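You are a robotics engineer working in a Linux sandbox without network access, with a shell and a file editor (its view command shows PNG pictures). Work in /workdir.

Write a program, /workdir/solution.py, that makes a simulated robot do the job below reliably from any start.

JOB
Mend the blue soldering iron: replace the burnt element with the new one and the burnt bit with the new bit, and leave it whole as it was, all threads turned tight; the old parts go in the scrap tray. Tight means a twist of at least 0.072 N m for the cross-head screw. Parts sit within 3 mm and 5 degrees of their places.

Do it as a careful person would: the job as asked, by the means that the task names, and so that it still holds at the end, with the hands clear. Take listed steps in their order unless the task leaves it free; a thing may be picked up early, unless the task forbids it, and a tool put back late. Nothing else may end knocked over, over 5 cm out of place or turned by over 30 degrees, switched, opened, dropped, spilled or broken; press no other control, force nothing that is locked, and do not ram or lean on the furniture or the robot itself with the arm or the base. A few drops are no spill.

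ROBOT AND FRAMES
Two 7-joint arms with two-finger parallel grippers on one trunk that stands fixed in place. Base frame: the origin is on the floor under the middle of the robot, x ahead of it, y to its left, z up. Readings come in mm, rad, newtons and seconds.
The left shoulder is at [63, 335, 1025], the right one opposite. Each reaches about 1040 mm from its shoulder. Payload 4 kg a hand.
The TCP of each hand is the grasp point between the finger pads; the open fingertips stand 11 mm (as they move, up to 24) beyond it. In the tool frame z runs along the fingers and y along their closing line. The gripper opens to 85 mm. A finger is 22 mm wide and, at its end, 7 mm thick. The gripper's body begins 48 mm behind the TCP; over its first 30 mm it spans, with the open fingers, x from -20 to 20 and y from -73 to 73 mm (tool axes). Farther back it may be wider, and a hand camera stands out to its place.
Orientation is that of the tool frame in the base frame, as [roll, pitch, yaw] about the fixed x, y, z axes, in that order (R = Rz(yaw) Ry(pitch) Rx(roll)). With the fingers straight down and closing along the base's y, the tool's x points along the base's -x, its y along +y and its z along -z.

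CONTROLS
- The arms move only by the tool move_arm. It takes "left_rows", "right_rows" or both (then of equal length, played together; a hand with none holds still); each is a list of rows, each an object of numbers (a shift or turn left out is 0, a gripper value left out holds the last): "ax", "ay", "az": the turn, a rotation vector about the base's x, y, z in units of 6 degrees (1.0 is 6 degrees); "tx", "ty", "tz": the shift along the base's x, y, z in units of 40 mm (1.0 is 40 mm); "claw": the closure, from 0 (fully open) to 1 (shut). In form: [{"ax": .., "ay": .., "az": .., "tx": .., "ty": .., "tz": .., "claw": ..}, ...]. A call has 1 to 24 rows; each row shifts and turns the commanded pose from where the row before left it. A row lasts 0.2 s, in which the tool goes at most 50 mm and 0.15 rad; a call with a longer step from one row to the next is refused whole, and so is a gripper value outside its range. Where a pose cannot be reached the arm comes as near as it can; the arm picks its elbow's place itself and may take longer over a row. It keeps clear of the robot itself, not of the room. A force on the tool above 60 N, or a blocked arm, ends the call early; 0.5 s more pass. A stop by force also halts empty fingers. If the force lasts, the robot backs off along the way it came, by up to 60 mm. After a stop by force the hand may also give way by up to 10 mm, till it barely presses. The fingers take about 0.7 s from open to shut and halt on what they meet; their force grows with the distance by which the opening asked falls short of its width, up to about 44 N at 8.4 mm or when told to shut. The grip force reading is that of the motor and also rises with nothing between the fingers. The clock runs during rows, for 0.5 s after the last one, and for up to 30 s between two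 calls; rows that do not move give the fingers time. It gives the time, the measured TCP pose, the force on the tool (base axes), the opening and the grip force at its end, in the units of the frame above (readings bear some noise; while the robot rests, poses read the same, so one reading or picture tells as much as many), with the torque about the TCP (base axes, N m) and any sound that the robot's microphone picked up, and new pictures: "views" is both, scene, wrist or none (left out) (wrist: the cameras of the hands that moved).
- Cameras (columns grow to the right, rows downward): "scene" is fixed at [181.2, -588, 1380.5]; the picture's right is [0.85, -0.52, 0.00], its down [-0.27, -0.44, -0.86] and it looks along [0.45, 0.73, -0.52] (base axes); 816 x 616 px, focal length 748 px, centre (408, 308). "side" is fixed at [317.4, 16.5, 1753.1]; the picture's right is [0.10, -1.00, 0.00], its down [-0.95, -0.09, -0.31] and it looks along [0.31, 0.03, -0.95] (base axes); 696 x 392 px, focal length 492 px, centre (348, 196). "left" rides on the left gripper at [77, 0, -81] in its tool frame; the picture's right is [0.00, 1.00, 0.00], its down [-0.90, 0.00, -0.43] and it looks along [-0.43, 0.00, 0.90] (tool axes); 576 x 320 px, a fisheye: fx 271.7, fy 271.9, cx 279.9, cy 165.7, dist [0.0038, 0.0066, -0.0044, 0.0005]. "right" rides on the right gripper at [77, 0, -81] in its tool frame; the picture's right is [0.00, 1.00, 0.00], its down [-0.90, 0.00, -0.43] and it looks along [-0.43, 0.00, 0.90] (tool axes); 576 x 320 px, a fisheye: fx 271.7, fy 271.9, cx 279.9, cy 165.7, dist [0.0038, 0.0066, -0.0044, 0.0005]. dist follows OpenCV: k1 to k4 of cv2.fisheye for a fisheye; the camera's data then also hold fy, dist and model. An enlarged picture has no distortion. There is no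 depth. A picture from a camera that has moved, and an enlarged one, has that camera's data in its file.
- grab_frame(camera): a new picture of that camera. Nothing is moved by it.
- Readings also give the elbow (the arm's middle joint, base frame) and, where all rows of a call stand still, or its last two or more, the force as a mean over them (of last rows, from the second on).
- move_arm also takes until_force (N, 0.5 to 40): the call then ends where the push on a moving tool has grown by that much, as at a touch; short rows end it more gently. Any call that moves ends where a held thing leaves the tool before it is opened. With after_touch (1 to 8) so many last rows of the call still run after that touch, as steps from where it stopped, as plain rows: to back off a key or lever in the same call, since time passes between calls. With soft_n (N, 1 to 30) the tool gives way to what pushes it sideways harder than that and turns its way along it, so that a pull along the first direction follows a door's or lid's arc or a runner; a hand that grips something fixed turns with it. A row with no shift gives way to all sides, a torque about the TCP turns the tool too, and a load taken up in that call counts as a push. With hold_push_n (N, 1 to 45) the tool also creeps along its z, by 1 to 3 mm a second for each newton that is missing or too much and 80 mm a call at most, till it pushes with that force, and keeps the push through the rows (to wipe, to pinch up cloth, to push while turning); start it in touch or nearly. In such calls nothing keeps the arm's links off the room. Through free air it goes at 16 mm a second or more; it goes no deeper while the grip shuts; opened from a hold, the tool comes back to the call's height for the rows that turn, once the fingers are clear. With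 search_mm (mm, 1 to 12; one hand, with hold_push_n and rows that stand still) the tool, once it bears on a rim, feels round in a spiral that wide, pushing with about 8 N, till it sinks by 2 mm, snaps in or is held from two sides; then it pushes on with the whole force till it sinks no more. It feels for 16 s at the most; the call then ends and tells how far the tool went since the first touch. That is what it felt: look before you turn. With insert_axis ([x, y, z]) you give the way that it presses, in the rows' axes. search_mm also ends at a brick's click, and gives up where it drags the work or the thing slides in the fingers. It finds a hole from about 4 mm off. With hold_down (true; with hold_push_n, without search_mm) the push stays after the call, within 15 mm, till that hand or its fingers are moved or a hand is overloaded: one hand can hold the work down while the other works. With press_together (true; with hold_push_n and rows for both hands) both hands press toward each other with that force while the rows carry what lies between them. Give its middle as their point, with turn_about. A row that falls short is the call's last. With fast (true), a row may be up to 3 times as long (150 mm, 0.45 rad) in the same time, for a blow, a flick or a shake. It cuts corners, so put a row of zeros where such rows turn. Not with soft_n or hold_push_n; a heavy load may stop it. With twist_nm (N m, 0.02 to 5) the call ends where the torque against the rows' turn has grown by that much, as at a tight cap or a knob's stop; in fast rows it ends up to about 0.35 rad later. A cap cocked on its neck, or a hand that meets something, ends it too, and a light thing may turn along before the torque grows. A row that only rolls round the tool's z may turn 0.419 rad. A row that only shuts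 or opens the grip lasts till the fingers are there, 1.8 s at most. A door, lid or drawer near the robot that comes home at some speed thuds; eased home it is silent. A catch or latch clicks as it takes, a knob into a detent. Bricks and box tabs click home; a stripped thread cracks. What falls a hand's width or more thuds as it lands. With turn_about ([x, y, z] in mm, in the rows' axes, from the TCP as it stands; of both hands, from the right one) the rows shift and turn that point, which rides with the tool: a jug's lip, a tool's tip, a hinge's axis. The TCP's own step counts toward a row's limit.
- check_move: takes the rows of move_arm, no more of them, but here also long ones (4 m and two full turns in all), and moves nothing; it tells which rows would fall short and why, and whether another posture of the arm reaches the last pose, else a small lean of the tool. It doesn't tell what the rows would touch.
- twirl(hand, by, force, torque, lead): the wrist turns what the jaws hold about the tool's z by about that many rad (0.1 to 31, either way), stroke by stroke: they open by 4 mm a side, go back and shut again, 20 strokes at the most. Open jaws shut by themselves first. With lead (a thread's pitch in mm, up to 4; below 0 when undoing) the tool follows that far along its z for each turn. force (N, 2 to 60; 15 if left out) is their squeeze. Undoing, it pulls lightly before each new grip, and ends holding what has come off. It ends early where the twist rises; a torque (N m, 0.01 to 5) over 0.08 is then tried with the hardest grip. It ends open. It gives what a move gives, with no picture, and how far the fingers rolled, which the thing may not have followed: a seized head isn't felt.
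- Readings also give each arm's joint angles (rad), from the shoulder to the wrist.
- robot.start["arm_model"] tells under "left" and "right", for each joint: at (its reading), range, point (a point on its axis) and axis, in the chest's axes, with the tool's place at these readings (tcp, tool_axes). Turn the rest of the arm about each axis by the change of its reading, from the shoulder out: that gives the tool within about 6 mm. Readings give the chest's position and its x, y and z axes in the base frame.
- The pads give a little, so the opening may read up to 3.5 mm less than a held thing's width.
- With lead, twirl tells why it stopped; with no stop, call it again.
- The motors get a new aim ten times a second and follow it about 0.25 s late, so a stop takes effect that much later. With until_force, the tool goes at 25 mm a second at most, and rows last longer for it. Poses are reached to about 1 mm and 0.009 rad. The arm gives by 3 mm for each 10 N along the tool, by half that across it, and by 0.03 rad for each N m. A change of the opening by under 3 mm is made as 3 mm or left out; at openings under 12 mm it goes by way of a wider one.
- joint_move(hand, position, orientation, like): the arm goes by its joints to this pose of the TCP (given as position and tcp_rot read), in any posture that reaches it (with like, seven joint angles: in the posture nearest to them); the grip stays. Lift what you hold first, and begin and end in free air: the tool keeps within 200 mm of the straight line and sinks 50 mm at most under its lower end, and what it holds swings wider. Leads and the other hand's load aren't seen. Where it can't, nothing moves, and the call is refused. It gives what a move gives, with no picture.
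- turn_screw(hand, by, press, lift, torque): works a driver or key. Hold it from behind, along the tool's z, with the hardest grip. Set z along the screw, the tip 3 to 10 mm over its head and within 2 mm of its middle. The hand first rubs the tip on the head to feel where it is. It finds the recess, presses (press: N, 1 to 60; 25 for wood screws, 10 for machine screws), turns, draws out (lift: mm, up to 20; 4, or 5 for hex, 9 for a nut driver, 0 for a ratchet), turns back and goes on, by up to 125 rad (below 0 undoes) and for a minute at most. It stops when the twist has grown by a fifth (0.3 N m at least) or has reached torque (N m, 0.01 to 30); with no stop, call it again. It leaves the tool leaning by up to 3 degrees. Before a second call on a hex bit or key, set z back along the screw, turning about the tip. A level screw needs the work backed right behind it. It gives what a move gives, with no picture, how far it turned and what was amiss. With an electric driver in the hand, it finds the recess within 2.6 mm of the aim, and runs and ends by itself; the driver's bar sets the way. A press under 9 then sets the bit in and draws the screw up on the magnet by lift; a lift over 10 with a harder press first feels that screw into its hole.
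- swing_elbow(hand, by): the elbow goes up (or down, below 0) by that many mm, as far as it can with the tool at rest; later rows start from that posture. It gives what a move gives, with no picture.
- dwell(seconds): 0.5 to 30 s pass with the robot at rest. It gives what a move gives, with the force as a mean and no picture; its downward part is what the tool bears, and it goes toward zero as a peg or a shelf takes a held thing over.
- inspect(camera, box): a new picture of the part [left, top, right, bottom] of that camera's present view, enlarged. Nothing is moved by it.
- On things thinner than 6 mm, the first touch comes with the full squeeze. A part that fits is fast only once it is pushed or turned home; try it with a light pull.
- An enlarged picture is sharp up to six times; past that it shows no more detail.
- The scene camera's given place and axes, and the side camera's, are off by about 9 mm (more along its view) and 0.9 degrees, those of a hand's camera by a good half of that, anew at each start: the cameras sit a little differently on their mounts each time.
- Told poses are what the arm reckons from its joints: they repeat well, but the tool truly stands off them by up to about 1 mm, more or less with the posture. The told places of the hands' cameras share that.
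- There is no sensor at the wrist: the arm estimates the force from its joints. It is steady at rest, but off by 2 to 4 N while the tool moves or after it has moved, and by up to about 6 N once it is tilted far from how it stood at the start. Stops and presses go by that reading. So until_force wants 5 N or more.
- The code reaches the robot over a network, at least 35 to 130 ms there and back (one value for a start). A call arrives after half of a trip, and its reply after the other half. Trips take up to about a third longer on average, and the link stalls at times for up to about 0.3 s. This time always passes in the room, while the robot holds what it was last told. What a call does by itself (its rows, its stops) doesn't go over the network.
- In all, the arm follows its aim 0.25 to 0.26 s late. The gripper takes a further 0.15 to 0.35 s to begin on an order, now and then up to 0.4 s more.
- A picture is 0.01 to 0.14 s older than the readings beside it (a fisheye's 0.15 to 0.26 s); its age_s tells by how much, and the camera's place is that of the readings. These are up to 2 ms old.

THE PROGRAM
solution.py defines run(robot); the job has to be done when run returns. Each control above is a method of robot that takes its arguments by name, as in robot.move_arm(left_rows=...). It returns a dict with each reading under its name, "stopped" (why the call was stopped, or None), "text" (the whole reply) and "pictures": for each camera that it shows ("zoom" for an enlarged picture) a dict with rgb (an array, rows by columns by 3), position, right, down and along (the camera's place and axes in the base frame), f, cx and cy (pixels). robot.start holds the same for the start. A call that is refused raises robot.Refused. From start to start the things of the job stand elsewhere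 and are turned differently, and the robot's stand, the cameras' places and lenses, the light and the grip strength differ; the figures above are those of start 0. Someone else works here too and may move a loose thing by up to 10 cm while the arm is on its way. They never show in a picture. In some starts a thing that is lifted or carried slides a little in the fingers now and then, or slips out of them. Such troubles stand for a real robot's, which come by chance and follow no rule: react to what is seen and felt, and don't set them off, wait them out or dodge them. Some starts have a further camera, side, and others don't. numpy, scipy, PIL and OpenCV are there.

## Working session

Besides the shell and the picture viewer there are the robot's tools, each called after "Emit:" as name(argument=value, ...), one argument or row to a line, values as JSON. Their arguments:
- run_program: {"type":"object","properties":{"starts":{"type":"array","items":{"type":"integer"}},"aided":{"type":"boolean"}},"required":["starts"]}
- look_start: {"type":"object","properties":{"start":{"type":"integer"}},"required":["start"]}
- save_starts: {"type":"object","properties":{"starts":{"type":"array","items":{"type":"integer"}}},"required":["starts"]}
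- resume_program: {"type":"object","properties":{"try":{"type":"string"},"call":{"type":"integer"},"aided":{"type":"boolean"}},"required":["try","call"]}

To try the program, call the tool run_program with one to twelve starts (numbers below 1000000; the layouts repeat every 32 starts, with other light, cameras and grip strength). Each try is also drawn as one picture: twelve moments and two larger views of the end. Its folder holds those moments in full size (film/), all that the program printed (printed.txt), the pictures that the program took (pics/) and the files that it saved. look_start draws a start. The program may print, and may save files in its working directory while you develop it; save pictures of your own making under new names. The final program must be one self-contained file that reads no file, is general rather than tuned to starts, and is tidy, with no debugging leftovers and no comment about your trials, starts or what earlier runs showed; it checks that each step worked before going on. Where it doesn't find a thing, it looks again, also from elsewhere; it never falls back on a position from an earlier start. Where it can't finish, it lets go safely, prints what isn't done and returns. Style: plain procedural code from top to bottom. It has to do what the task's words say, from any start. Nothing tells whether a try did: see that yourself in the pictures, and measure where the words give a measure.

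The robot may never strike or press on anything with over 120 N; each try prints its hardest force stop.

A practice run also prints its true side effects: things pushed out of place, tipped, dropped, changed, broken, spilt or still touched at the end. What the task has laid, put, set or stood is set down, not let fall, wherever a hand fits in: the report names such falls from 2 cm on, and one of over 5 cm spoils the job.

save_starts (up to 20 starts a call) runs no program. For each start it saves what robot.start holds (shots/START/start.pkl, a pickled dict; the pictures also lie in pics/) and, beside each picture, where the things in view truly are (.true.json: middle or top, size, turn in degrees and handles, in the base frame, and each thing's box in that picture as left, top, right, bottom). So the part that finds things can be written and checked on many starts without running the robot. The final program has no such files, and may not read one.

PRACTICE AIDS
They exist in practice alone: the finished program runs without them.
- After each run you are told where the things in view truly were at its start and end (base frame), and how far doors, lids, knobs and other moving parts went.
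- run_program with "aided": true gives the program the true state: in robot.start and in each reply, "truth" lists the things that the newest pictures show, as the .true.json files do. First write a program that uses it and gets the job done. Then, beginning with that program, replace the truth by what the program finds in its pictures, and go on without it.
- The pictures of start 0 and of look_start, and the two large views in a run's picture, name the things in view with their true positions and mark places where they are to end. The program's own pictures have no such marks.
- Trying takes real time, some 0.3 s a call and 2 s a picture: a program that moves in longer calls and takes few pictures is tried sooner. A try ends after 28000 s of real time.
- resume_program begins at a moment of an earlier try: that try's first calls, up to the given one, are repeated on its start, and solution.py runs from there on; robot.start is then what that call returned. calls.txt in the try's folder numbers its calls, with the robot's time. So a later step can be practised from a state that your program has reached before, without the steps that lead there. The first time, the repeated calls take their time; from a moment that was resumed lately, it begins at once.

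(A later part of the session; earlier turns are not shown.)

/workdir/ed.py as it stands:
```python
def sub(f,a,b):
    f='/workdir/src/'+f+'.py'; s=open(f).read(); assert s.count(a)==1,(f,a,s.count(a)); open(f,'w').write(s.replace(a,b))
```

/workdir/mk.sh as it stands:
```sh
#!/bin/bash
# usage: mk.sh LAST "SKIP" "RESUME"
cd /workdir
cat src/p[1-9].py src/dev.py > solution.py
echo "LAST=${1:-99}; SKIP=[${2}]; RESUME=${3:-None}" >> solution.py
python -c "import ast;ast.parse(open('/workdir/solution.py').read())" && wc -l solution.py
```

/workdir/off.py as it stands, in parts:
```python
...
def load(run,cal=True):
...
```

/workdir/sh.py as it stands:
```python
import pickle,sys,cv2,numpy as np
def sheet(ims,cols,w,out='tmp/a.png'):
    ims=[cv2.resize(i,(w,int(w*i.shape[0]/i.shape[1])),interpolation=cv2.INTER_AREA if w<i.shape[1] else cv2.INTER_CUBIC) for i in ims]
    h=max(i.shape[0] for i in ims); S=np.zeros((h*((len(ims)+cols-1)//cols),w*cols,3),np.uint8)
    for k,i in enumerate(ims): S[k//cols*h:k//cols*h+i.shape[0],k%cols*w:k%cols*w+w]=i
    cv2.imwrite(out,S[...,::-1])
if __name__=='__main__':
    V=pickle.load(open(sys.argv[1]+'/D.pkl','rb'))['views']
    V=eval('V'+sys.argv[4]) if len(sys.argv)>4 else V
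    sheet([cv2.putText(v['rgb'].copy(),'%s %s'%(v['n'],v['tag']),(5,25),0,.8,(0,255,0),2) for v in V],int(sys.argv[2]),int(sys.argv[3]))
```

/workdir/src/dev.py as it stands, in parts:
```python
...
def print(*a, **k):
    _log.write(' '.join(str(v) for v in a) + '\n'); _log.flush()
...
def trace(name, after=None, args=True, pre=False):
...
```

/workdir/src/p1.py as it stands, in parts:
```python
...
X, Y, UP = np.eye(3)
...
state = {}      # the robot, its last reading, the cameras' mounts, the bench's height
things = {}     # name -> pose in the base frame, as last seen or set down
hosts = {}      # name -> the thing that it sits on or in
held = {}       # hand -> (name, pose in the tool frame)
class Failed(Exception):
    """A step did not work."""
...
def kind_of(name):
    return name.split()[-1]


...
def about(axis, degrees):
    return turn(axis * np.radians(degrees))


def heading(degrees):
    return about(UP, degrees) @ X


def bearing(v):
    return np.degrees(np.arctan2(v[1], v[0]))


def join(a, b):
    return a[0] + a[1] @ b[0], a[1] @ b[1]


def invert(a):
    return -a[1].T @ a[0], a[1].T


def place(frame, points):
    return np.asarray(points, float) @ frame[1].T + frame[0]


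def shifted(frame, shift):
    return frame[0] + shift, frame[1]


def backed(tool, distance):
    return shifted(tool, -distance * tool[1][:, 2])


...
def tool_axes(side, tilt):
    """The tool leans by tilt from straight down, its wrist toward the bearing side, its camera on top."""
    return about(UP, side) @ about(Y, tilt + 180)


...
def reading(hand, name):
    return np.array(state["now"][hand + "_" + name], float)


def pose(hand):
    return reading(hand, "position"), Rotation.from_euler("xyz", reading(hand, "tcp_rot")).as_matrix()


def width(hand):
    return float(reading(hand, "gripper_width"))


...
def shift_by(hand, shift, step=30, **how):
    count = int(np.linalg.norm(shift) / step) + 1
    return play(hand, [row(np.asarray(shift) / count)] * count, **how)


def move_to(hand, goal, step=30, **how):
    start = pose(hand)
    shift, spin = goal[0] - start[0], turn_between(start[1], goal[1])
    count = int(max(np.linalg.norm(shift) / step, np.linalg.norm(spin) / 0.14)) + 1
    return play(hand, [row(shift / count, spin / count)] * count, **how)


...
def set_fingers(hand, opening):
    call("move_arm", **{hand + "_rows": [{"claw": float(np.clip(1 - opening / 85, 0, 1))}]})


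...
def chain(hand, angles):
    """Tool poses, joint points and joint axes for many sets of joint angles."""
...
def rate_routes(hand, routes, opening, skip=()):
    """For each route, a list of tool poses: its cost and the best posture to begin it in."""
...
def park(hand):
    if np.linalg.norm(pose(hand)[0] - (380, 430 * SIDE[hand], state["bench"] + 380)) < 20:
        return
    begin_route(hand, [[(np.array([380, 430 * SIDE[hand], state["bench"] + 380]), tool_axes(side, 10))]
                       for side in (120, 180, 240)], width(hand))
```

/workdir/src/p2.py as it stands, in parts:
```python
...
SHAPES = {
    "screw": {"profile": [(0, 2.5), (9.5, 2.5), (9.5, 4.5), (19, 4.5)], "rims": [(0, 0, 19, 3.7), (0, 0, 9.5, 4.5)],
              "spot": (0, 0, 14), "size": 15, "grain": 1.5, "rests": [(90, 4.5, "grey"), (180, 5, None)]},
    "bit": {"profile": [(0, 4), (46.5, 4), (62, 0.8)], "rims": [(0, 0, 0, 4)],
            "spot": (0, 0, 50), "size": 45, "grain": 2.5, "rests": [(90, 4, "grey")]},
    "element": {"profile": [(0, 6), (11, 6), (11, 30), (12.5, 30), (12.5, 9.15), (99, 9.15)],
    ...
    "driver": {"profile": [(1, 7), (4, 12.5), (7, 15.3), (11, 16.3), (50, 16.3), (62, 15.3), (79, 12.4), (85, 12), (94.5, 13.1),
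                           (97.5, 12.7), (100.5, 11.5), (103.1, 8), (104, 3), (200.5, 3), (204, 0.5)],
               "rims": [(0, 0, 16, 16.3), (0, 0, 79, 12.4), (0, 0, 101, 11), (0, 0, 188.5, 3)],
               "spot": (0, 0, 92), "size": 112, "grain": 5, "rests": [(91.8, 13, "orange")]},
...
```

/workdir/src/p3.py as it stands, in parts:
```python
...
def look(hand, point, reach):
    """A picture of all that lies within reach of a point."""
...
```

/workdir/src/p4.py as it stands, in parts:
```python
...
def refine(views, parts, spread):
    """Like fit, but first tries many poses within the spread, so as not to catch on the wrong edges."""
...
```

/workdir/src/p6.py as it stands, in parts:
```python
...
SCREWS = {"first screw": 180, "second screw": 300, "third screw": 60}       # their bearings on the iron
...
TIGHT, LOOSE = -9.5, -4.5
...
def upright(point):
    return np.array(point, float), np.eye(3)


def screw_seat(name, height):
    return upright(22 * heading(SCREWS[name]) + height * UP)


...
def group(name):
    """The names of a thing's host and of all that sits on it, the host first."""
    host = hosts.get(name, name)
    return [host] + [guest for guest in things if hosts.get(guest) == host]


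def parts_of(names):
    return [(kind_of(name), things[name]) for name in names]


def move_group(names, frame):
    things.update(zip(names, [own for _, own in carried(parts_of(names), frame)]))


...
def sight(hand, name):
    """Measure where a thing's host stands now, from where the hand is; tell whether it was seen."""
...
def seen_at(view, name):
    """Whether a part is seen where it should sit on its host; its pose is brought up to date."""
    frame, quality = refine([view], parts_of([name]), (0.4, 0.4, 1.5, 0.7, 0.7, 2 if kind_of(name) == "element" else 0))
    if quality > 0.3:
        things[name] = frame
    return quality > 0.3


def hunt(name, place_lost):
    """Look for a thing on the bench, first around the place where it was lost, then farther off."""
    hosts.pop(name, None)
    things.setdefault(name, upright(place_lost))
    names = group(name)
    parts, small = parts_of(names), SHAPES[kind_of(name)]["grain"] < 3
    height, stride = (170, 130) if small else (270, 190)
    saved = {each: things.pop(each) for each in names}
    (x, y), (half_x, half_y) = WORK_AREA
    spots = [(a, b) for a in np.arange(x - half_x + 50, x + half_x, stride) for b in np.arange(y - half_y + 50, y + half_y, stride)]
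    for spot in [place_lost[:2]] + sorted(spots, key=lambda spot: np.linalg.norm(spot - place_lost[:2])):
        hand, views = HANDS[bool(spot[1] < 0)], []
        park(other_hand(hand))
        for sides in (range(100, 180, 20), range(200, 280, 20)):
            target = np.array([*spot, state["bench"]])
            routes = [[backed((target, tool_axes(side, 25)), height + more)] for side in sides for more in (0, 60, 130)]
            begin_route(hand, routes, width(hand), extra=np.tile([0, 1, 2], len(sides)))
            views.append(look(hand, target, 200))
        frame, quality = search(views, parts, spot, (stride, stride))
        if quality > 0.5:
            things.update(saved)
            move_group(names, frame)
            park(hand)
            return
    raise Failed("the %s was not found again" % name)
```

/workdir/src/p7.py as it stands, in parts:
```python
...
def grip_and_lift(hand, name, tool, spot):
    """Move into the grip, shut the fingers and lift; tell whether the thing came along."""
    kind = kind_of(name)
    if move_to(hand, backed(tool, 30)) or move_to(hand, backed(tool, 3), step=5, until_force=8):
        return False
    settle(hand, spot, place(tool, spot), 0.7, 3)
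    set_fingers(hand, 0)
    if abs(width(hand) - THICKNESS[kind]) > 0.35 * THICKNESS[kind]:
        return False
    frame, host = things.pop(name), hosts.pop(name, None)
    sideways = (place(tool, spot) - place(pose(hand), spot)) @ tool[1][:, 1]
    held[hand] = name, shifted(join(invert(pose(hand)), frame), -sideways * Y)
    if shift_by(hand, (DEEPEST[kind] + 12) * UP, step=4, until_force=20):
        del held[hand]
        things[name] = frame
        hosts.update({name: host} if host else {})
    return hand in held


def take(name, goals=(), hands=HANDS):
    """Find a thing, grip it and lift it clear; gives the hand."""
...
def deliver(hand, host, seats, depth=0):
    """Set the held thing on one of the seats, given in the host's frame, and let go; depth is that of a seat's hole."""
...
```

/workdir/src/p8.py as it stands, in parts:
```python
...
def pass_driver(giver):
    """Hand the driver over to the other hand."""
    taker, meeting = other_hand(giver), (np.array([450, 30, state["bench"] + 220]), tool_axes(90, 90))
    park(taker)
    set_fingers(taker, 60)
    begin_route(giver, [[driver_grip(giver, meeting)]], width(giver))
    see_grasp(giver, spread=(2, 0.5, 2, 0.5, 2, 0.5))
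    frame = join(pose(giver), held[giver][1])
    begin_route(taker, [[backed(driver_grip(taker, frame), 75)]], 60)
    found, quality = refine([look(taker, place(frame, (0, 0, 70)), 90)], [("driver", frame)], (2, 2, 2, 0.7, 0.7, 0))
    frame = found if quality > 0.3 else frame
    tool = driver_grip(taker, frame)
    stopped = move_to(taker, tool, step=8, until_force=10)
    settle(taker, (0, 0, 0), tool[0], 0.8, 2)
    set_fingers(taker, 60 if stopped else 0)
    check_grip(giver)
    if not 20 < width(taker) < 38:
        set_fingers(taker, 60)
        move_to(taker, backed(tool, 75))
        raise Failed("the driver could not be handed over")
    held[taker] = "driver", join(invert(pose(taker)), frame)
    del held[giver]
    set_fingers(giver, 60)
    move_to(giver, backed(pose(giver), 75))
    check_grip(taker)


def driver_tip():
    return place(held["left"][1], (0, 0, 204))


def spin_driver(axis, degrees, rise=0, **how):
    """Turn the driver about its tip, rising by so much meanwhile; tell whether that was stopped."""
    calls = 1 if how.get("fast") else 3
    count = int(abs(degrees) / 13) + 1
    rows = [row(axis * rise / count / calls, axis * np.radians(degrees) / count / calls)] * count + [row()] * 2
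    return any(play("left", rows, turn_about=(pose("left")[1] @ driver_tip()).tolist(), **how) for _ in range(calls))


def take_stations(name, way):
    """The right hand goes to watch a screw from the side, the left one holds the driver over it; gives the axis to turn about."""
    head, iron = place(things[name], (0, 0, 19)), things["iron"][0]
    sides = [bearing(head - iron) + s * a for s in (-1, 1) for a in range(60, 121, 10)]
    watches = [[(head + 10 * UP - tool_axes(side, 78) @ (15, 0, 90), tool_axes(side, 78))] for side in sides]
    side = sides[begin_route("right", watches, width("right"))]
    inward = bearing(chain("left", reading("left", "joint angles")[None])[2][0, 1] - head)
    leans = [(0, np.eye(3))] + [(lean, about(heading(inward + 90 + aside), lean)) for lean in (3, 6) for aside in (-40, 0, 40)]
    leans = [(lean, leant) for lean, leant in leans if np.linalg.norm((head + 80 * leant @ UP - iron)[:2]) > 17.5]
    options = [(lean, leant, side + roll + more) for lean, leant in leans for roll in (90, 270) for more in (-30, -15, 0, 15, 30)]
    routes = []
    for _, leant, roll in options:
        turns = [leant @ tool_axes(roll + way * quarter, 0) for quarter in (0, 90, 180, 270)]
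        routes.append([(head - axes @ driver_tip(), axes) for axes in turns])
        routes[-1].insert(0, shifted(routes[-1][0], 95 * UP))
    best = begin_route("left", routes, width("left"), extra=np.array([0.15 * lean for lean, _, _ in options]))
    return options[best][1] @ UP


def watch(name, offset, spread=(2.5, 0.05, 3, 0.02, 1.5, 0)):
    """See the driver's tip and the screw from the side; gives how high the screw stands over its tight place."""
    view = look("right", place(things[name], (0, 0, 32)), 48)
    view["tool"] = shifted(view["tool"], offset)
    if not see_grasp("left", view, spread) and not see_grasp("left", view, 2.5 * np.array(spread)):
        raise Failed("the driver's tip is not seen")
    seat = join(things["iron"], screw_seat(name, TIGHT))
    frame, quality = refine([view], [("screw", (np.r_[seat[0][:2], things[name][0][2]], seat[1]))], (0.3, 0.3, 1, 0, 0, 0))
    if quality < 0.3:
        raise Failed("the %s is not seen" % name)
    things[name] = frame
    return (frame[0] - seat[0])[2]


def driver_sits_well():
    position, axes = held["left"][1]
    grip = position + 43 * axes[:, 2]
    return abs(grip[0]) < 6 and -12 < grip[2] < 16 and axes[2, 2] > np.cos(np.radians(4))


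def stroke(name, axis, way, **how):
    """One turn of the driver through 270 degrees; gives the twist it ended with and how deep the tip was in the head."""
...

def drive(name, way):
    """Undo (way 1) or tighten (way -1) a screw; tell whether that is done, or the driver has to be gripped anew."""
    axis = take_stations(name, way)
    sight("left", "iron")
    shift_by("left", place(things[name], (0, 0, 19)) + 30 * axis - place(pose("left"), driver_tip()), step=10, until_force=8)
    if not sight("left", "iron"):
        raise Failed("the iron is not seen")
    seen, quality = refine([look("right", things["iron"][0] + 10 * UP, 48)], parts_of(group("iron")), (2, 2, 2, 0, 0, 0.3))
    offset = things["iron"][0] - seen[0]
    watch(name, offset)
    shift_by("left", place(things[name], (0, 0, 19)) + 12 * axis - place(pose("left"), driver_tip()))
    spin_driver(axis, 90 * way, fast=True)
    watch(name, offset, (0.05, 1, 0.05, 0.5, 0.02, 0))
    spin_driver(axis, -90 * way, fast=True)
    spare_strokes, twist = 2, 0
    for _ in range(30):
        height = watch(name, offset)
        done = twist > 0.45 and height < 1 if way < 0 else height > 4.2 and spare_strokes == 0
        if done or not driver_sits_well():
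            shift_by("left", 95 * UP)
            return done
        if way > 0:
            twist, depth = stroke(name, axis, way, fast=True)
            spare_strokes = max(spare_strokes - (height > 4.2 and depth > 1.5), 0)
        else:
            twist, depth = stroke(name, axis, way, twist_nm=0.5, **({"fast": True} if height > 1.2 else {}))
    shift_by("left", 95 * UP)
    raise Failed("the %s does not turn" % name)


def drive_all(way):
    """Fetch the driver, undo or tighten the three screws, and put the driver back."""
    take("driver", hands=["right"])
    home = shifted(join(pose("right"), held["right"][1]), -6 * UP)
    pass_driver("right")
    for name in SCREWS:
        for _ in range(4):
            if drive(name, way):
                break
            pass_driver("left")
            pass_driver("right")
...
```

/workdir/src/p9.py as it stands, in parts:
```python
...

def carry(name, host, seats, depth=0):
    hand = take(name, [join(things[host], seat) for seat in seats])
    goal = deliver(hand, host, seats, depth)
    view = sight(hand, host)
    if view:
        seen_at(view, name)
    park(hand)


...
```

```bash
cd /workdir && python - <<'E'
from ed import sub
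sub('p2',"(104, 3), (200.5, 3), (204, 0.5)],","(104, 3), (188.5, 3), (188.5, 2.55), (200.5, 2.55), (204, 0.9)],")
sub('p2',"(0, 0, 188.5, 3)],","(0, 0, 188.5, 3), (0, 0, 204, 0.9)],")
sub('p7',"""    frame, host = things.pop(name), hosts.pop(name, None)
""","""    frame, host = things.pop(name), hosts.pop(name, None)
    state["taken from"] = frame
""")
sub('p6',"""            views.append(look(hand, target, 200))""","""            if hand not in held and width(hand) < 80:
                set_fingers(hand, 85)
            views.append(look(hand, target, 200))""")
s=open('src/p8.py').read()
a=s.index('def take_stations'); b=s.index('def watch')
s=s[:a]+'''def take_stations(name, way):
    """The right hand goes to watch a screw from the side, the left one holds the driver high over it.

    The driver leans toward the shoulder as far as the arm's reach asks for. Gives the tool's axes for the work.
    """
    head, iron = place(join(things["iron"], screw_seat(name, LOOSE)), (0, 0, 19)), things["iron"][0]
    sides = [bearing(head - iron) + s * a for s in (-1, 1) for a in range(60, 121, 10)]
    watches = [[(head + 5 * UP - tool_axes(side, 78) @ (15, 0, 90), tool_axes(side, 78))] for side in sides]
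    side = sides[begin_route("right", watches, width("right"))]
    inward = bearing(chain("left", reading("left", "joint angles")[None])[2][0, 1] - head)
    options, routes = [], []
    for lean, aside in [(0, 0), *itertools.product((2.5, 5, 7, 9), (-25, 0, 25))]:
        hinge = heading(inward + 90 + aside)
        leant = about(hinge, lean)
        if np.linalg.norm((head + 80 * leant @ UP - iron)[:2]) < 15.5:
            continue
        for roll in side + np.add.outer((90, 270), (-25, 0, 25)).ravel():
            turns = [leant @ tool_axes(roll + way * quarter, 0) for quarter in (0, 90, 180, 270)]
            stations = [(95, about(hinge, 9) @ turns[0])] + [(15, axes) for axes in turns]
            routes.append([(head + height * UP - axes @ driver_tip(), axes) for height, axes in stations])
            options.append((0.25 * lean, turns[0]))
    return options[begin_route("left", routes, width("left"), extra=np.array([cost for cost, _ in options]))][1]


'''+s[b:]
a=s.index('def drive(name'); 
s=s[:a]+'''def drive(name, way):
    """Undo (way 1) or tighten (way -1) a screw; tell whether that is done, or the driver has to be gripped anew."""
    axes = take_stations(name, way)
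    axis, high = -axes[:, 2], pose("left")
    sight("left", "iron")
    move_to("left", (place(things[name], (0, 0, 19)) + 18 * axis - axes @ driver_tip(), axes), step=8, until_force=10)
    if not sight("left", "iron"):
        raise Failed("the iron is not seen")
    seen, quality = refine([look("right", things["iron"][0] + 10 * UP, 48)], parts_of(group("iron")), (2, 2, 2, 0, 0, 0.3))
    offset = things["iron"][0] - seen[0]
    watch(name, offset)
    shift_by("left", place(things[name], (0, 0, 19)) + 12 * axis - place(pose("left"), driver_tip()))
    spin_driver(axis, 90 * way, fast=True)
    watch(name, offset, (0.05, 1, 0.05, 0.5, 0.02, 0))
    spin_driver(axis, -90 * way, fast=True)
    spare_strokes, twist = 2, 0
    for _ in range(30):
        height = watch(name, offset)
        done = twist > 0.45 and height < 1 if way < 0 else height > 4.2 and spare_strokes == 0
        if done or not driver_sits_well():
            move_to("left", high, step=10)
            return done
        if way > 0:
            twist, depth = stroke(name, axis, way, fast=True)
            spare_strokes = max(spare_strokes - (height > 4.2 and depth > 1.5), 0)
        else:
            twist, depth = stroke(name, axis, way, twist_nm=0.5, **({"fast": True} if height > 1.2 else {}))
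    move_to("left", high, step=10)
    raise Failed("the %s does not turn" % name)


def drive_all(way, names=SCREWS):
    """Fetch the driver, undo or tighten the screws, and put the driver back."""
    waiting = list(names)
    for _ in range(40):
        try:
            if not held:
                take("driver", hands=["right"])
                state.setdefault("driver's place", shifted(state["taken from"], 6 * UP))
            elif "right" in held and not waiting:
                park("left")
                deliver("right", None, [state["driver's place"]])
                del state["driver's place"]
                park("right")
                return
            elif "right" in held:
                pass_driver("right")
            elif not waiting or not driver_sits_well():
                pass_driver("left")
            elif drive(waiting[0], way):
                del waiting[0]
        except Dropped as lost:
            hunt(*lost.args)
    raise Failed("the work with the driver could not be finished")
'''
s=s.replace('''        move_to(taker, backed(tool, 75))
        raise Failed("the driver could not be handed over")''','''        move_to(taker, backed(tool, 75))
        return''').replace('"""Hand the driver over to the other hand."""','"""Hand the driver over to the other hand; if that fails, the giver keeps it."""')
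open('src/p8.py','w').write(s)
sub('p9','''    hand = take(name, [join(things[host], seat) for seat in seats])
    goal = deliver(hand, host, seats, depth)
    view = sight(hand, host)
    if view:
        seen_at(view, name)
    park(hand)
''','''    """Take a part to one of the seats on a host, and see that it is there."""
    for _ in range(6):
        try:
            hand = take(name, [join(things[host], seat) for seat in seats])
            goal = deliver(hand, host, seats, depth)
        except Dropped as lost:
            hunt(*lost.args)
        else:
            view = sight(hand, host)
            stayed = view and np.linalg.norm(things[name][0] - goal[0]) < 10
            if stayed and (host == "tray" or seen_at(view, name)):
                park(hand)
                return
            hunt(name, goal[0])
        if host == "rack" or host == "tray" and in_tray(name):
            return
    raise Failed("the %s does not stay on the %s" % (name, host))
''')
sub('p9','''def carry(''','''def in_tray(name):
    middle = place(things[name], SHAPES[kind_of(name)]["spot"])
    return (np.abs(place(invert(things["tray"]), middle)) < (72, 52, 35)).all()


def carry(''')
E
cat > t_st.py <<'E'
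exec(open('/workdir/off.py').read())
for p in ('p7','p8'): exec(open(f'/workdir/src/{p}.py').read())
V,D=load('022_start2',False); things.update(D['things']); held.update(D['held']); q0=dict(state['now'])
def travel(hand,goal): state['now'][hand+'_joint angles']=goal
_b=begin_route
def begin_route(hand,routes,opening,skip=(),extra=0):
    t=time.time(); c,p=rate_routes(hand,routes,opening,skip); b=int(np.argmin(c+extra)); print('  ',hand,'cost %.1f'%c[b],'lean',(4*extra[b] if hand=='left' else ''),p[b],'%.1fs'%(time.time()-t),end=''); travel(hand,p[b]); return b
things.pop('new element')
for iron in ((675,70),(625,-30),(625,170),(575,120),(675,20)):
  move_group(['iron','old element']+list(SCREWS),upright((*iron,882))); state['now']=dict(q0); state['now']['left_joint angles']=[0.3,0.3,0,1.5,0,1.3,0]
  for n in SCREWS:
    print(iron,n,end=''); take_stations(n,-1); print()
E
python t_st.py
```

```text
(675, 70) first screw   right cost 0.1 lean  [-0.34  1.11 -0.73  1.99  0.93 -0.74  0.26] 0.0s   left cost 0.7 lean 5.0 [ 0.53  0.62  0.58  0.74 -0.5   1.66 -2.35] 0.5s
(675, 70) second screw   right cost 0.0 lean  [-0.4   1.15 -0.76  1.89  1.08 -0.65  0.13] 0.0s   left cost 0.1 lean 9.0 [ 0.77  0.66  0.68  0.72 -0.31  1.55 -2.49] 0.3s
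(675, 70) third screw   right cost 0.6 lean  [ 0.59  1.19 -0.79  1.72 -0.84 -1.71  0.72] 0.0s   left cost 0.1 lean 7.0 [ 0.67  0.65  0.6   0.7  -0.27  1.6  -2.27] 0.5s
(625, -30) first screw   right cost 0.0 lean  [-0.61  1.08 -0.69  2.16  1.19 -0.79  0.21] 0.0s   left cost 0.8 lean 5.0 [ 0.69  0.63  0.56  0.71 -0.49  1.67 -2.54] 0.5s
(625, -30) second screw   right cost 0.0 lean  [-0.65  1.1  -0.71  2.05  1.33 -0.73  0.04] 0.0s   left cost 0.1 lean 9.0 [ 0.91  0.67  0.66  0.7  -0.3   1.56 -2.66] 0.3s
(625, -30) third screw   right cost 0.7 lean  [ 0.65  1.03 -0.56  2.1  -0.96 -1.7   0.34] 0.0s   left cost 0.1 lean 7.0 [ 0.85  0.65  0.61  0.71 -0.27  1.59 -2.44] 0.5s
(625, 170) first screw   right cost 0.1 lean  [-0.2   1.16 -0.79  1.89  1.01 -0.64  0.21] 0.0s   left cost 0.7 lean 0.0 [ 0.58  0.46  0.57  0.98 -0.28  1.6  -2.46] 0.5s
(625, 170) second screw   right cost 0.1 lean  [-0.14  1.11 -0.73  1.98  0.67 -0.8   0.4 ] 0.0s   left cost 0.0 lean 2.5 [ 0.65  0.54  0.62  0.87 -0.25  1.61 -2.35] 0.3s
(625, 170) third screw   right cost 0.5 lean  [ 0.83  1.24 -0.77  1.44 -0.95 -1.71  0.82] 0.0s   left cost 0.1 lean 0.0 [ 0.43  0.53  0.44  0.84 -0.25  1.65 -2.11] 0.5s
(575, 120) first screw   right cost 0.1 lean  [-0.3   1.12 -0.75  2.1   1.   -0.75  0.3 ] 0.0s   left cost 0.8 lean 0.0 [ 0.72  0.37  0.54  1.11 -0.22  1.55 -2.59] 0.5s
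(575, 120) second screw   right cost 0.1 lean  [-0.19  1.06 -0.64  2.19  0.72 -0.96  0.41] 0.0s   left cost 0.0 lean 0.0 [ 0.66  0.47  0.5   0.95 -0.25  1.61 -2.43] 0.3s
(575, 120) third screw   right cost 0.6 lean  [ 1.    1.07 -0.47  1.69 -1.2  -1.6   0.54] 0.0s   left cost 0.1 lean 0.0 [ 0.51  0.42  0.31  1.   -0.15  1.58 -2.25] 0.5s
(675, 20) first screw   right cost 0.0 lean  [-0.47  1.11 -0.72  2.    1.1  -0.72  0.16] 0.0s   left cost 0.7 lean 7.0 [ 0.59  0.65  0.61  0.71 -0.56  1.65 -2.41] 0.5s
(675, 20) second screw   right cost 0.0 lean  [-0.51  1.14 -0.75  1.89  1.27 -0.66  0.01] 0.0s   left cost 78.7 lean 9.0 [ 0.52  0.72 -0.22  0.54  0.32  1.62 -2.79] 0.3s
(675, 20) third screw   right cost 0.7 lean  [ 0.67  1.04 -0.51  1.88 -0.94 -1.55  0.48] 0.0s   left cost 0.1 lean 9.0 [ 0.58  0.64  0.12  0.67  0.07  1.55 -2.49] 0.5s
```

```bash
cd /workdir && python - <<'E'
from ed import sub
sub('p8',"(2.5, 5, 7, 9), (-25, 0, 25)","(2.5, 5, 7, 9, 11), (-25, 0, 25)")
sub('p8',"options.append((0.25 * lean, turns[0]))","options.append((0.04 * lean ** 2, turns[0]))")
sub('dev',"trace('watch', args=False","trace('take_stations', args=False, after=lambda r, *a: 'lean %.1f' % np.degrees(np.arccos(-r[2, 2])))\ntrace('watch', args=False")
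sub('dev',"if r.get('stopped'): print('   STOP', state['calls'], name, r['stopped'][:110])","if r.get('stopped'): print('   STOP', state['calls'], name, r['stopped'].replace('the force on the tool changed by as much as was asked','TOUCH').split('; the commanded')[0][:130])")
E
cat > lg.sh <<'E'
#!/bin/bash
# lg.sh RUN FROMSTEP [TOSTEP] : compact log
awk -v a="=== step $2 " -v b="=== step ${3:-99} " 'index($0,a){p=1} index($0,b){p=0} p' /workdir/runs/$1/log.txt | grep -v "^  fit#.*\(driver\|screw\)\|~~~\|\^^^" | sed 's/  */ /g' | cut -c1-${W:-170}
E
chmod +x lg.sh; ./mk.sh 99
```

```text
1335 solution.py
```

Emit:
run_program(
  starts=[0,1,2,3],
  aided=true,
)

```text
start 0: the program did not end by itself; ended at 311 s after 127 calls; force stops 0; side effects: bay screwdriver is still touched; picture: runs/023_start0/film.png
truly, at the start (base frame, mm): new element middle [552.0, 212.0, 789.0], turned 19.0 degrees; new bit middle [655.0, 275.0, 777.0], turned -89.0 degrees; cross-head screw middle [636.0, 101.0, 882.0], turned -90.0 degrees; cross-head screw middle [603.0, 120.0, 882.0], turned -90.0 degrees; burnt element middle [625.0, 120.0, 918.0], turned -90.0 degrees; burnt bit middle [625.0, 120.0, 977.0], turned -90.0 degrees; iron scrap top [656.0, -192.0, 744.0], turned -108.0 degrees
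truly, at the end (base frame, mm): new element middle [552.0, 212.0, 789.0], turned 19.0 degrees; new bit middle [655.0, 275.0, 777.0], turned -89.0 degrees; cross-head screw middle [636.0, 101.0, 882.0], turned -90.0 degrees; cross-head screw middle [603.0, 120.0, 884.0], turned -165.0 degrees; burnt element middle [625.0, 120.0, 918.0], turned -90.0 degrees; burnt bit middle [664.0, -164.0, 748.0], turned -109.0 degrees; iron scrap top [656.0, -192.0, 744.0], turned -108.0 degrees; cross screwdriver middle [597.0, 120.0, 1004.0], turned -141.0 degrees; screw block middle [726.0, -1.0, 751.0], turned -124.0 degrees; scrap tray middle [656.0, -192.0, 752.0], turned -108.0 degrees; spares block middle [654.0, 320.0, 751.0], turned -89.0 degrees; white mains cord middle [792.0, 292.0, 745.0]; leaflet middle [965.0, 31.0, 873.0], turned -96.0 degrees

start 1: the program did not end by itself; ended at 409 s after 178 calls; force stops 0; side effects: bay screwdriver is still touched; picture: runs/023_start1/film.png
truly, at the start (base frame, mm): new element middle [452.0, 423.0, 760.0], turned 107.0 degrees; new bit middle [620.0, 376.0, 777.0], turned -55.0 degrees; cross-head screw middle [586.0, 101.0, 882.0], turned -90.0 degrees; cross-head screw middle [586.0, 139.0, 882.0], turned -90.0 degrees; cross-head screw middle [553.0, 120.0, 882.0], turned -90.0 degrees; burnt element middle [575.0, 120.0, 918.0], turned -90.0 degrees; burnt bit middle [575.0, 120.0, 977.0], turned -90.0 degrees; iron scrap top [585.0, -230.0, 744.0], turned -90.0 degrees
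truly, at the end (base frame, mm): new element middle [452.0, 423.0, 760.0], turned 107.0 degrees; new bit middle [620.0, 376.0, 777.0], turned -55.0 degrees; cross-head screw middle [586.0, 101.0, 882.0], turned -90.0 degrees; cross-head screw middle [586.0, 139.0, 882.0], turned -90.0 degrees; cross-head screw middle [553.0, 120.0, 887.0], turned 45.0 degrees; burnt element middle [575.0, 120.0, 918.0], turned -90.0 degrees; burnt bit middle [586.0, -264.0, 748.0], turned -90.0 degrees; iron scrap top [585.0, -230.0, 744.0], turned -90.0 degrees; cross screwdriver middle [576.0, 102.0, 1010.0], turned -109.0 degrees; screw block middle [699.0, -34.0, 751.0], turned -110.0 degrees; scrap tray middle [585.0, -230.0, 752.0], turned -90.0 degrees; white mains cord middle [742.0, 292.0, 745.0]; leaflet middle [913.0, 32.0, 873.0], turned -86.0 degrees; spares block middle [594.0, 413.0, 751.0], turned -55.0 degrees

start 2: the program ran to its end; ended at 1417 s after 573 calls; force stops 0; side effects: big screw is still touched; picture: runs/023_start2/film.png
truly, at the start (base frame, mm): new element middle [527.0, 131.0, 789.0], turned 70.0 degrees; new bit middle [604.0, 243.0, 777.0], turned -119.0 degrees; cross-head screw middle [636.0, 1.0, 882.0], turned -90.0 degrees; cross-head screw middle [603.0, 20.0, 882.0], turned -90.0 degrees; burnt element middle [625.0, 20.0, 918.0], turned -90.0 degrees; burnt bit middle [625.0, 20.0, 977.0], turned -90.0 degrees; iron scrap top [693.0, -386.0, 744.0], turned -103.0 degrees; cross screwdriver middle [516.0, -214.0, 755.0], turned 99.0 degrees
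truly, at the end (base frame, mm): new element middle [625.0, 20.0, 918.0], turned 29.0 degrees; new bit middle [604.0, 243.0, 777.0], turned -119.0 degrees; cross-head screw middle [739.0, -144.0, 783.0], turned -37.0 degrees; cross-head screw middle [739.0, -114.0, 761.0], turned 7.0 degrees; burnt element middle [693.0, -382.0, 764.0], turned 118.0 degrees; burnt bit middle [687.0, -421.0, 748.0], turned 80.0 degrees; iron scrap top [691.0, -395.0, 744.0], turned -101.0 degrees; screw block middle [739.0, -174.0, 751.0], turned -90.0 degrees; cross screwdriver middle [513.0, -214.0, 755.0], turned 98.0 degrees; leaflet middle [960.0, -37.0, 873.0], turned -94.0 degrees; scrap tray middle [691.0, -395.0, 752.0], turned -101.0 degrees; white mains cord middle [792.0, 192.0, 745.0]; spares block middle [626.0, 282.0, 751.0], turned -119.0 degrees; wire brush middle [995.0, -450.0, 760.0], turned -65.0 degrees
solution.py:1295: UserWarning: Gimbal lock detected. Setting third angle to zero since it is not possible to uniquely determine all angles.
  try: return _begin(hand, routes, opening, skip, extra)

start 3: the program did not end by itself; ended at 700 s after 274 calls; force stops 0; side effects: bay screwdriver is still touched; picture: runs/023_start3/film.png
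truly, at the start (base frame, mm): new element middle [550.0, 232.0, 789.0], turned -80.0 degrees; new bit middle [683.0, 296.0, 777.0], turned -83.0 degrees; cross-head screw middle [686.0, 89.0, 882.0], turned -90.0 degrees; cross-head screw middle [653.0, 70.0, 882.0], turned -90.0 degrees; burnt element middle [675.0, 70.0, 918.0], turned -90.0 degrees; burnt bit middle [675.0, 70.0, 977.0], turned -90.0 degrees; iron scrap top [730.0, -316.0, 744.0], turned -81.0 degrees; cross screwdriver middle [540.0, -126.0, 755.0], turned 65.0 degrees
truly, at the end (base frame, mm): new element middle [550.0, 232.0, 789.0], turned -80.0 degrees; new bit middle [683.0, 296.0, 777.0], turned -83.0 degrees; cross-head screw middle [686.0, 51.0, 886.0], turned 83.0 degrees; cross-head screw middle [686.0, 89.0, 882.0], turned -90.0 degrees; cross-head screw middle [653.0, 70.0, 887.0], turned 5.0 degrees; burnt element middle [675.0, 70.0, 918.0], turned -90.0 degrees; burnt bit middle [738.0, -346.0, 748.0], turned 99.0 degrees; iron scrap top [731.0, -315.0, 744.0], turned -81.0 degrees; cross screwdriver middle [658.0, 52.0, 1003.0], turned 5.0 degrees; screw block middle [717.0, -123.0, 751.0], turned -70.0 degrees; scrap tray middle [731.0, -315.0, 752.0], turned -81.0 degrees; white mains cord middle [842.0, 242.0, 745.0]; leaflet middle [1015.0, -36.0, 873.0], turned -90.0 degrees; spares block middle [678.0, 341.0, 751.0], turned -83.0 degrees
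solution.py:1295: UserWarning: Gimbal lock detected. Setting third angle to zero since it is not possible to uniquely determine all angles.
  try: return _begin(hand, routes, opening, skip, extra)
```

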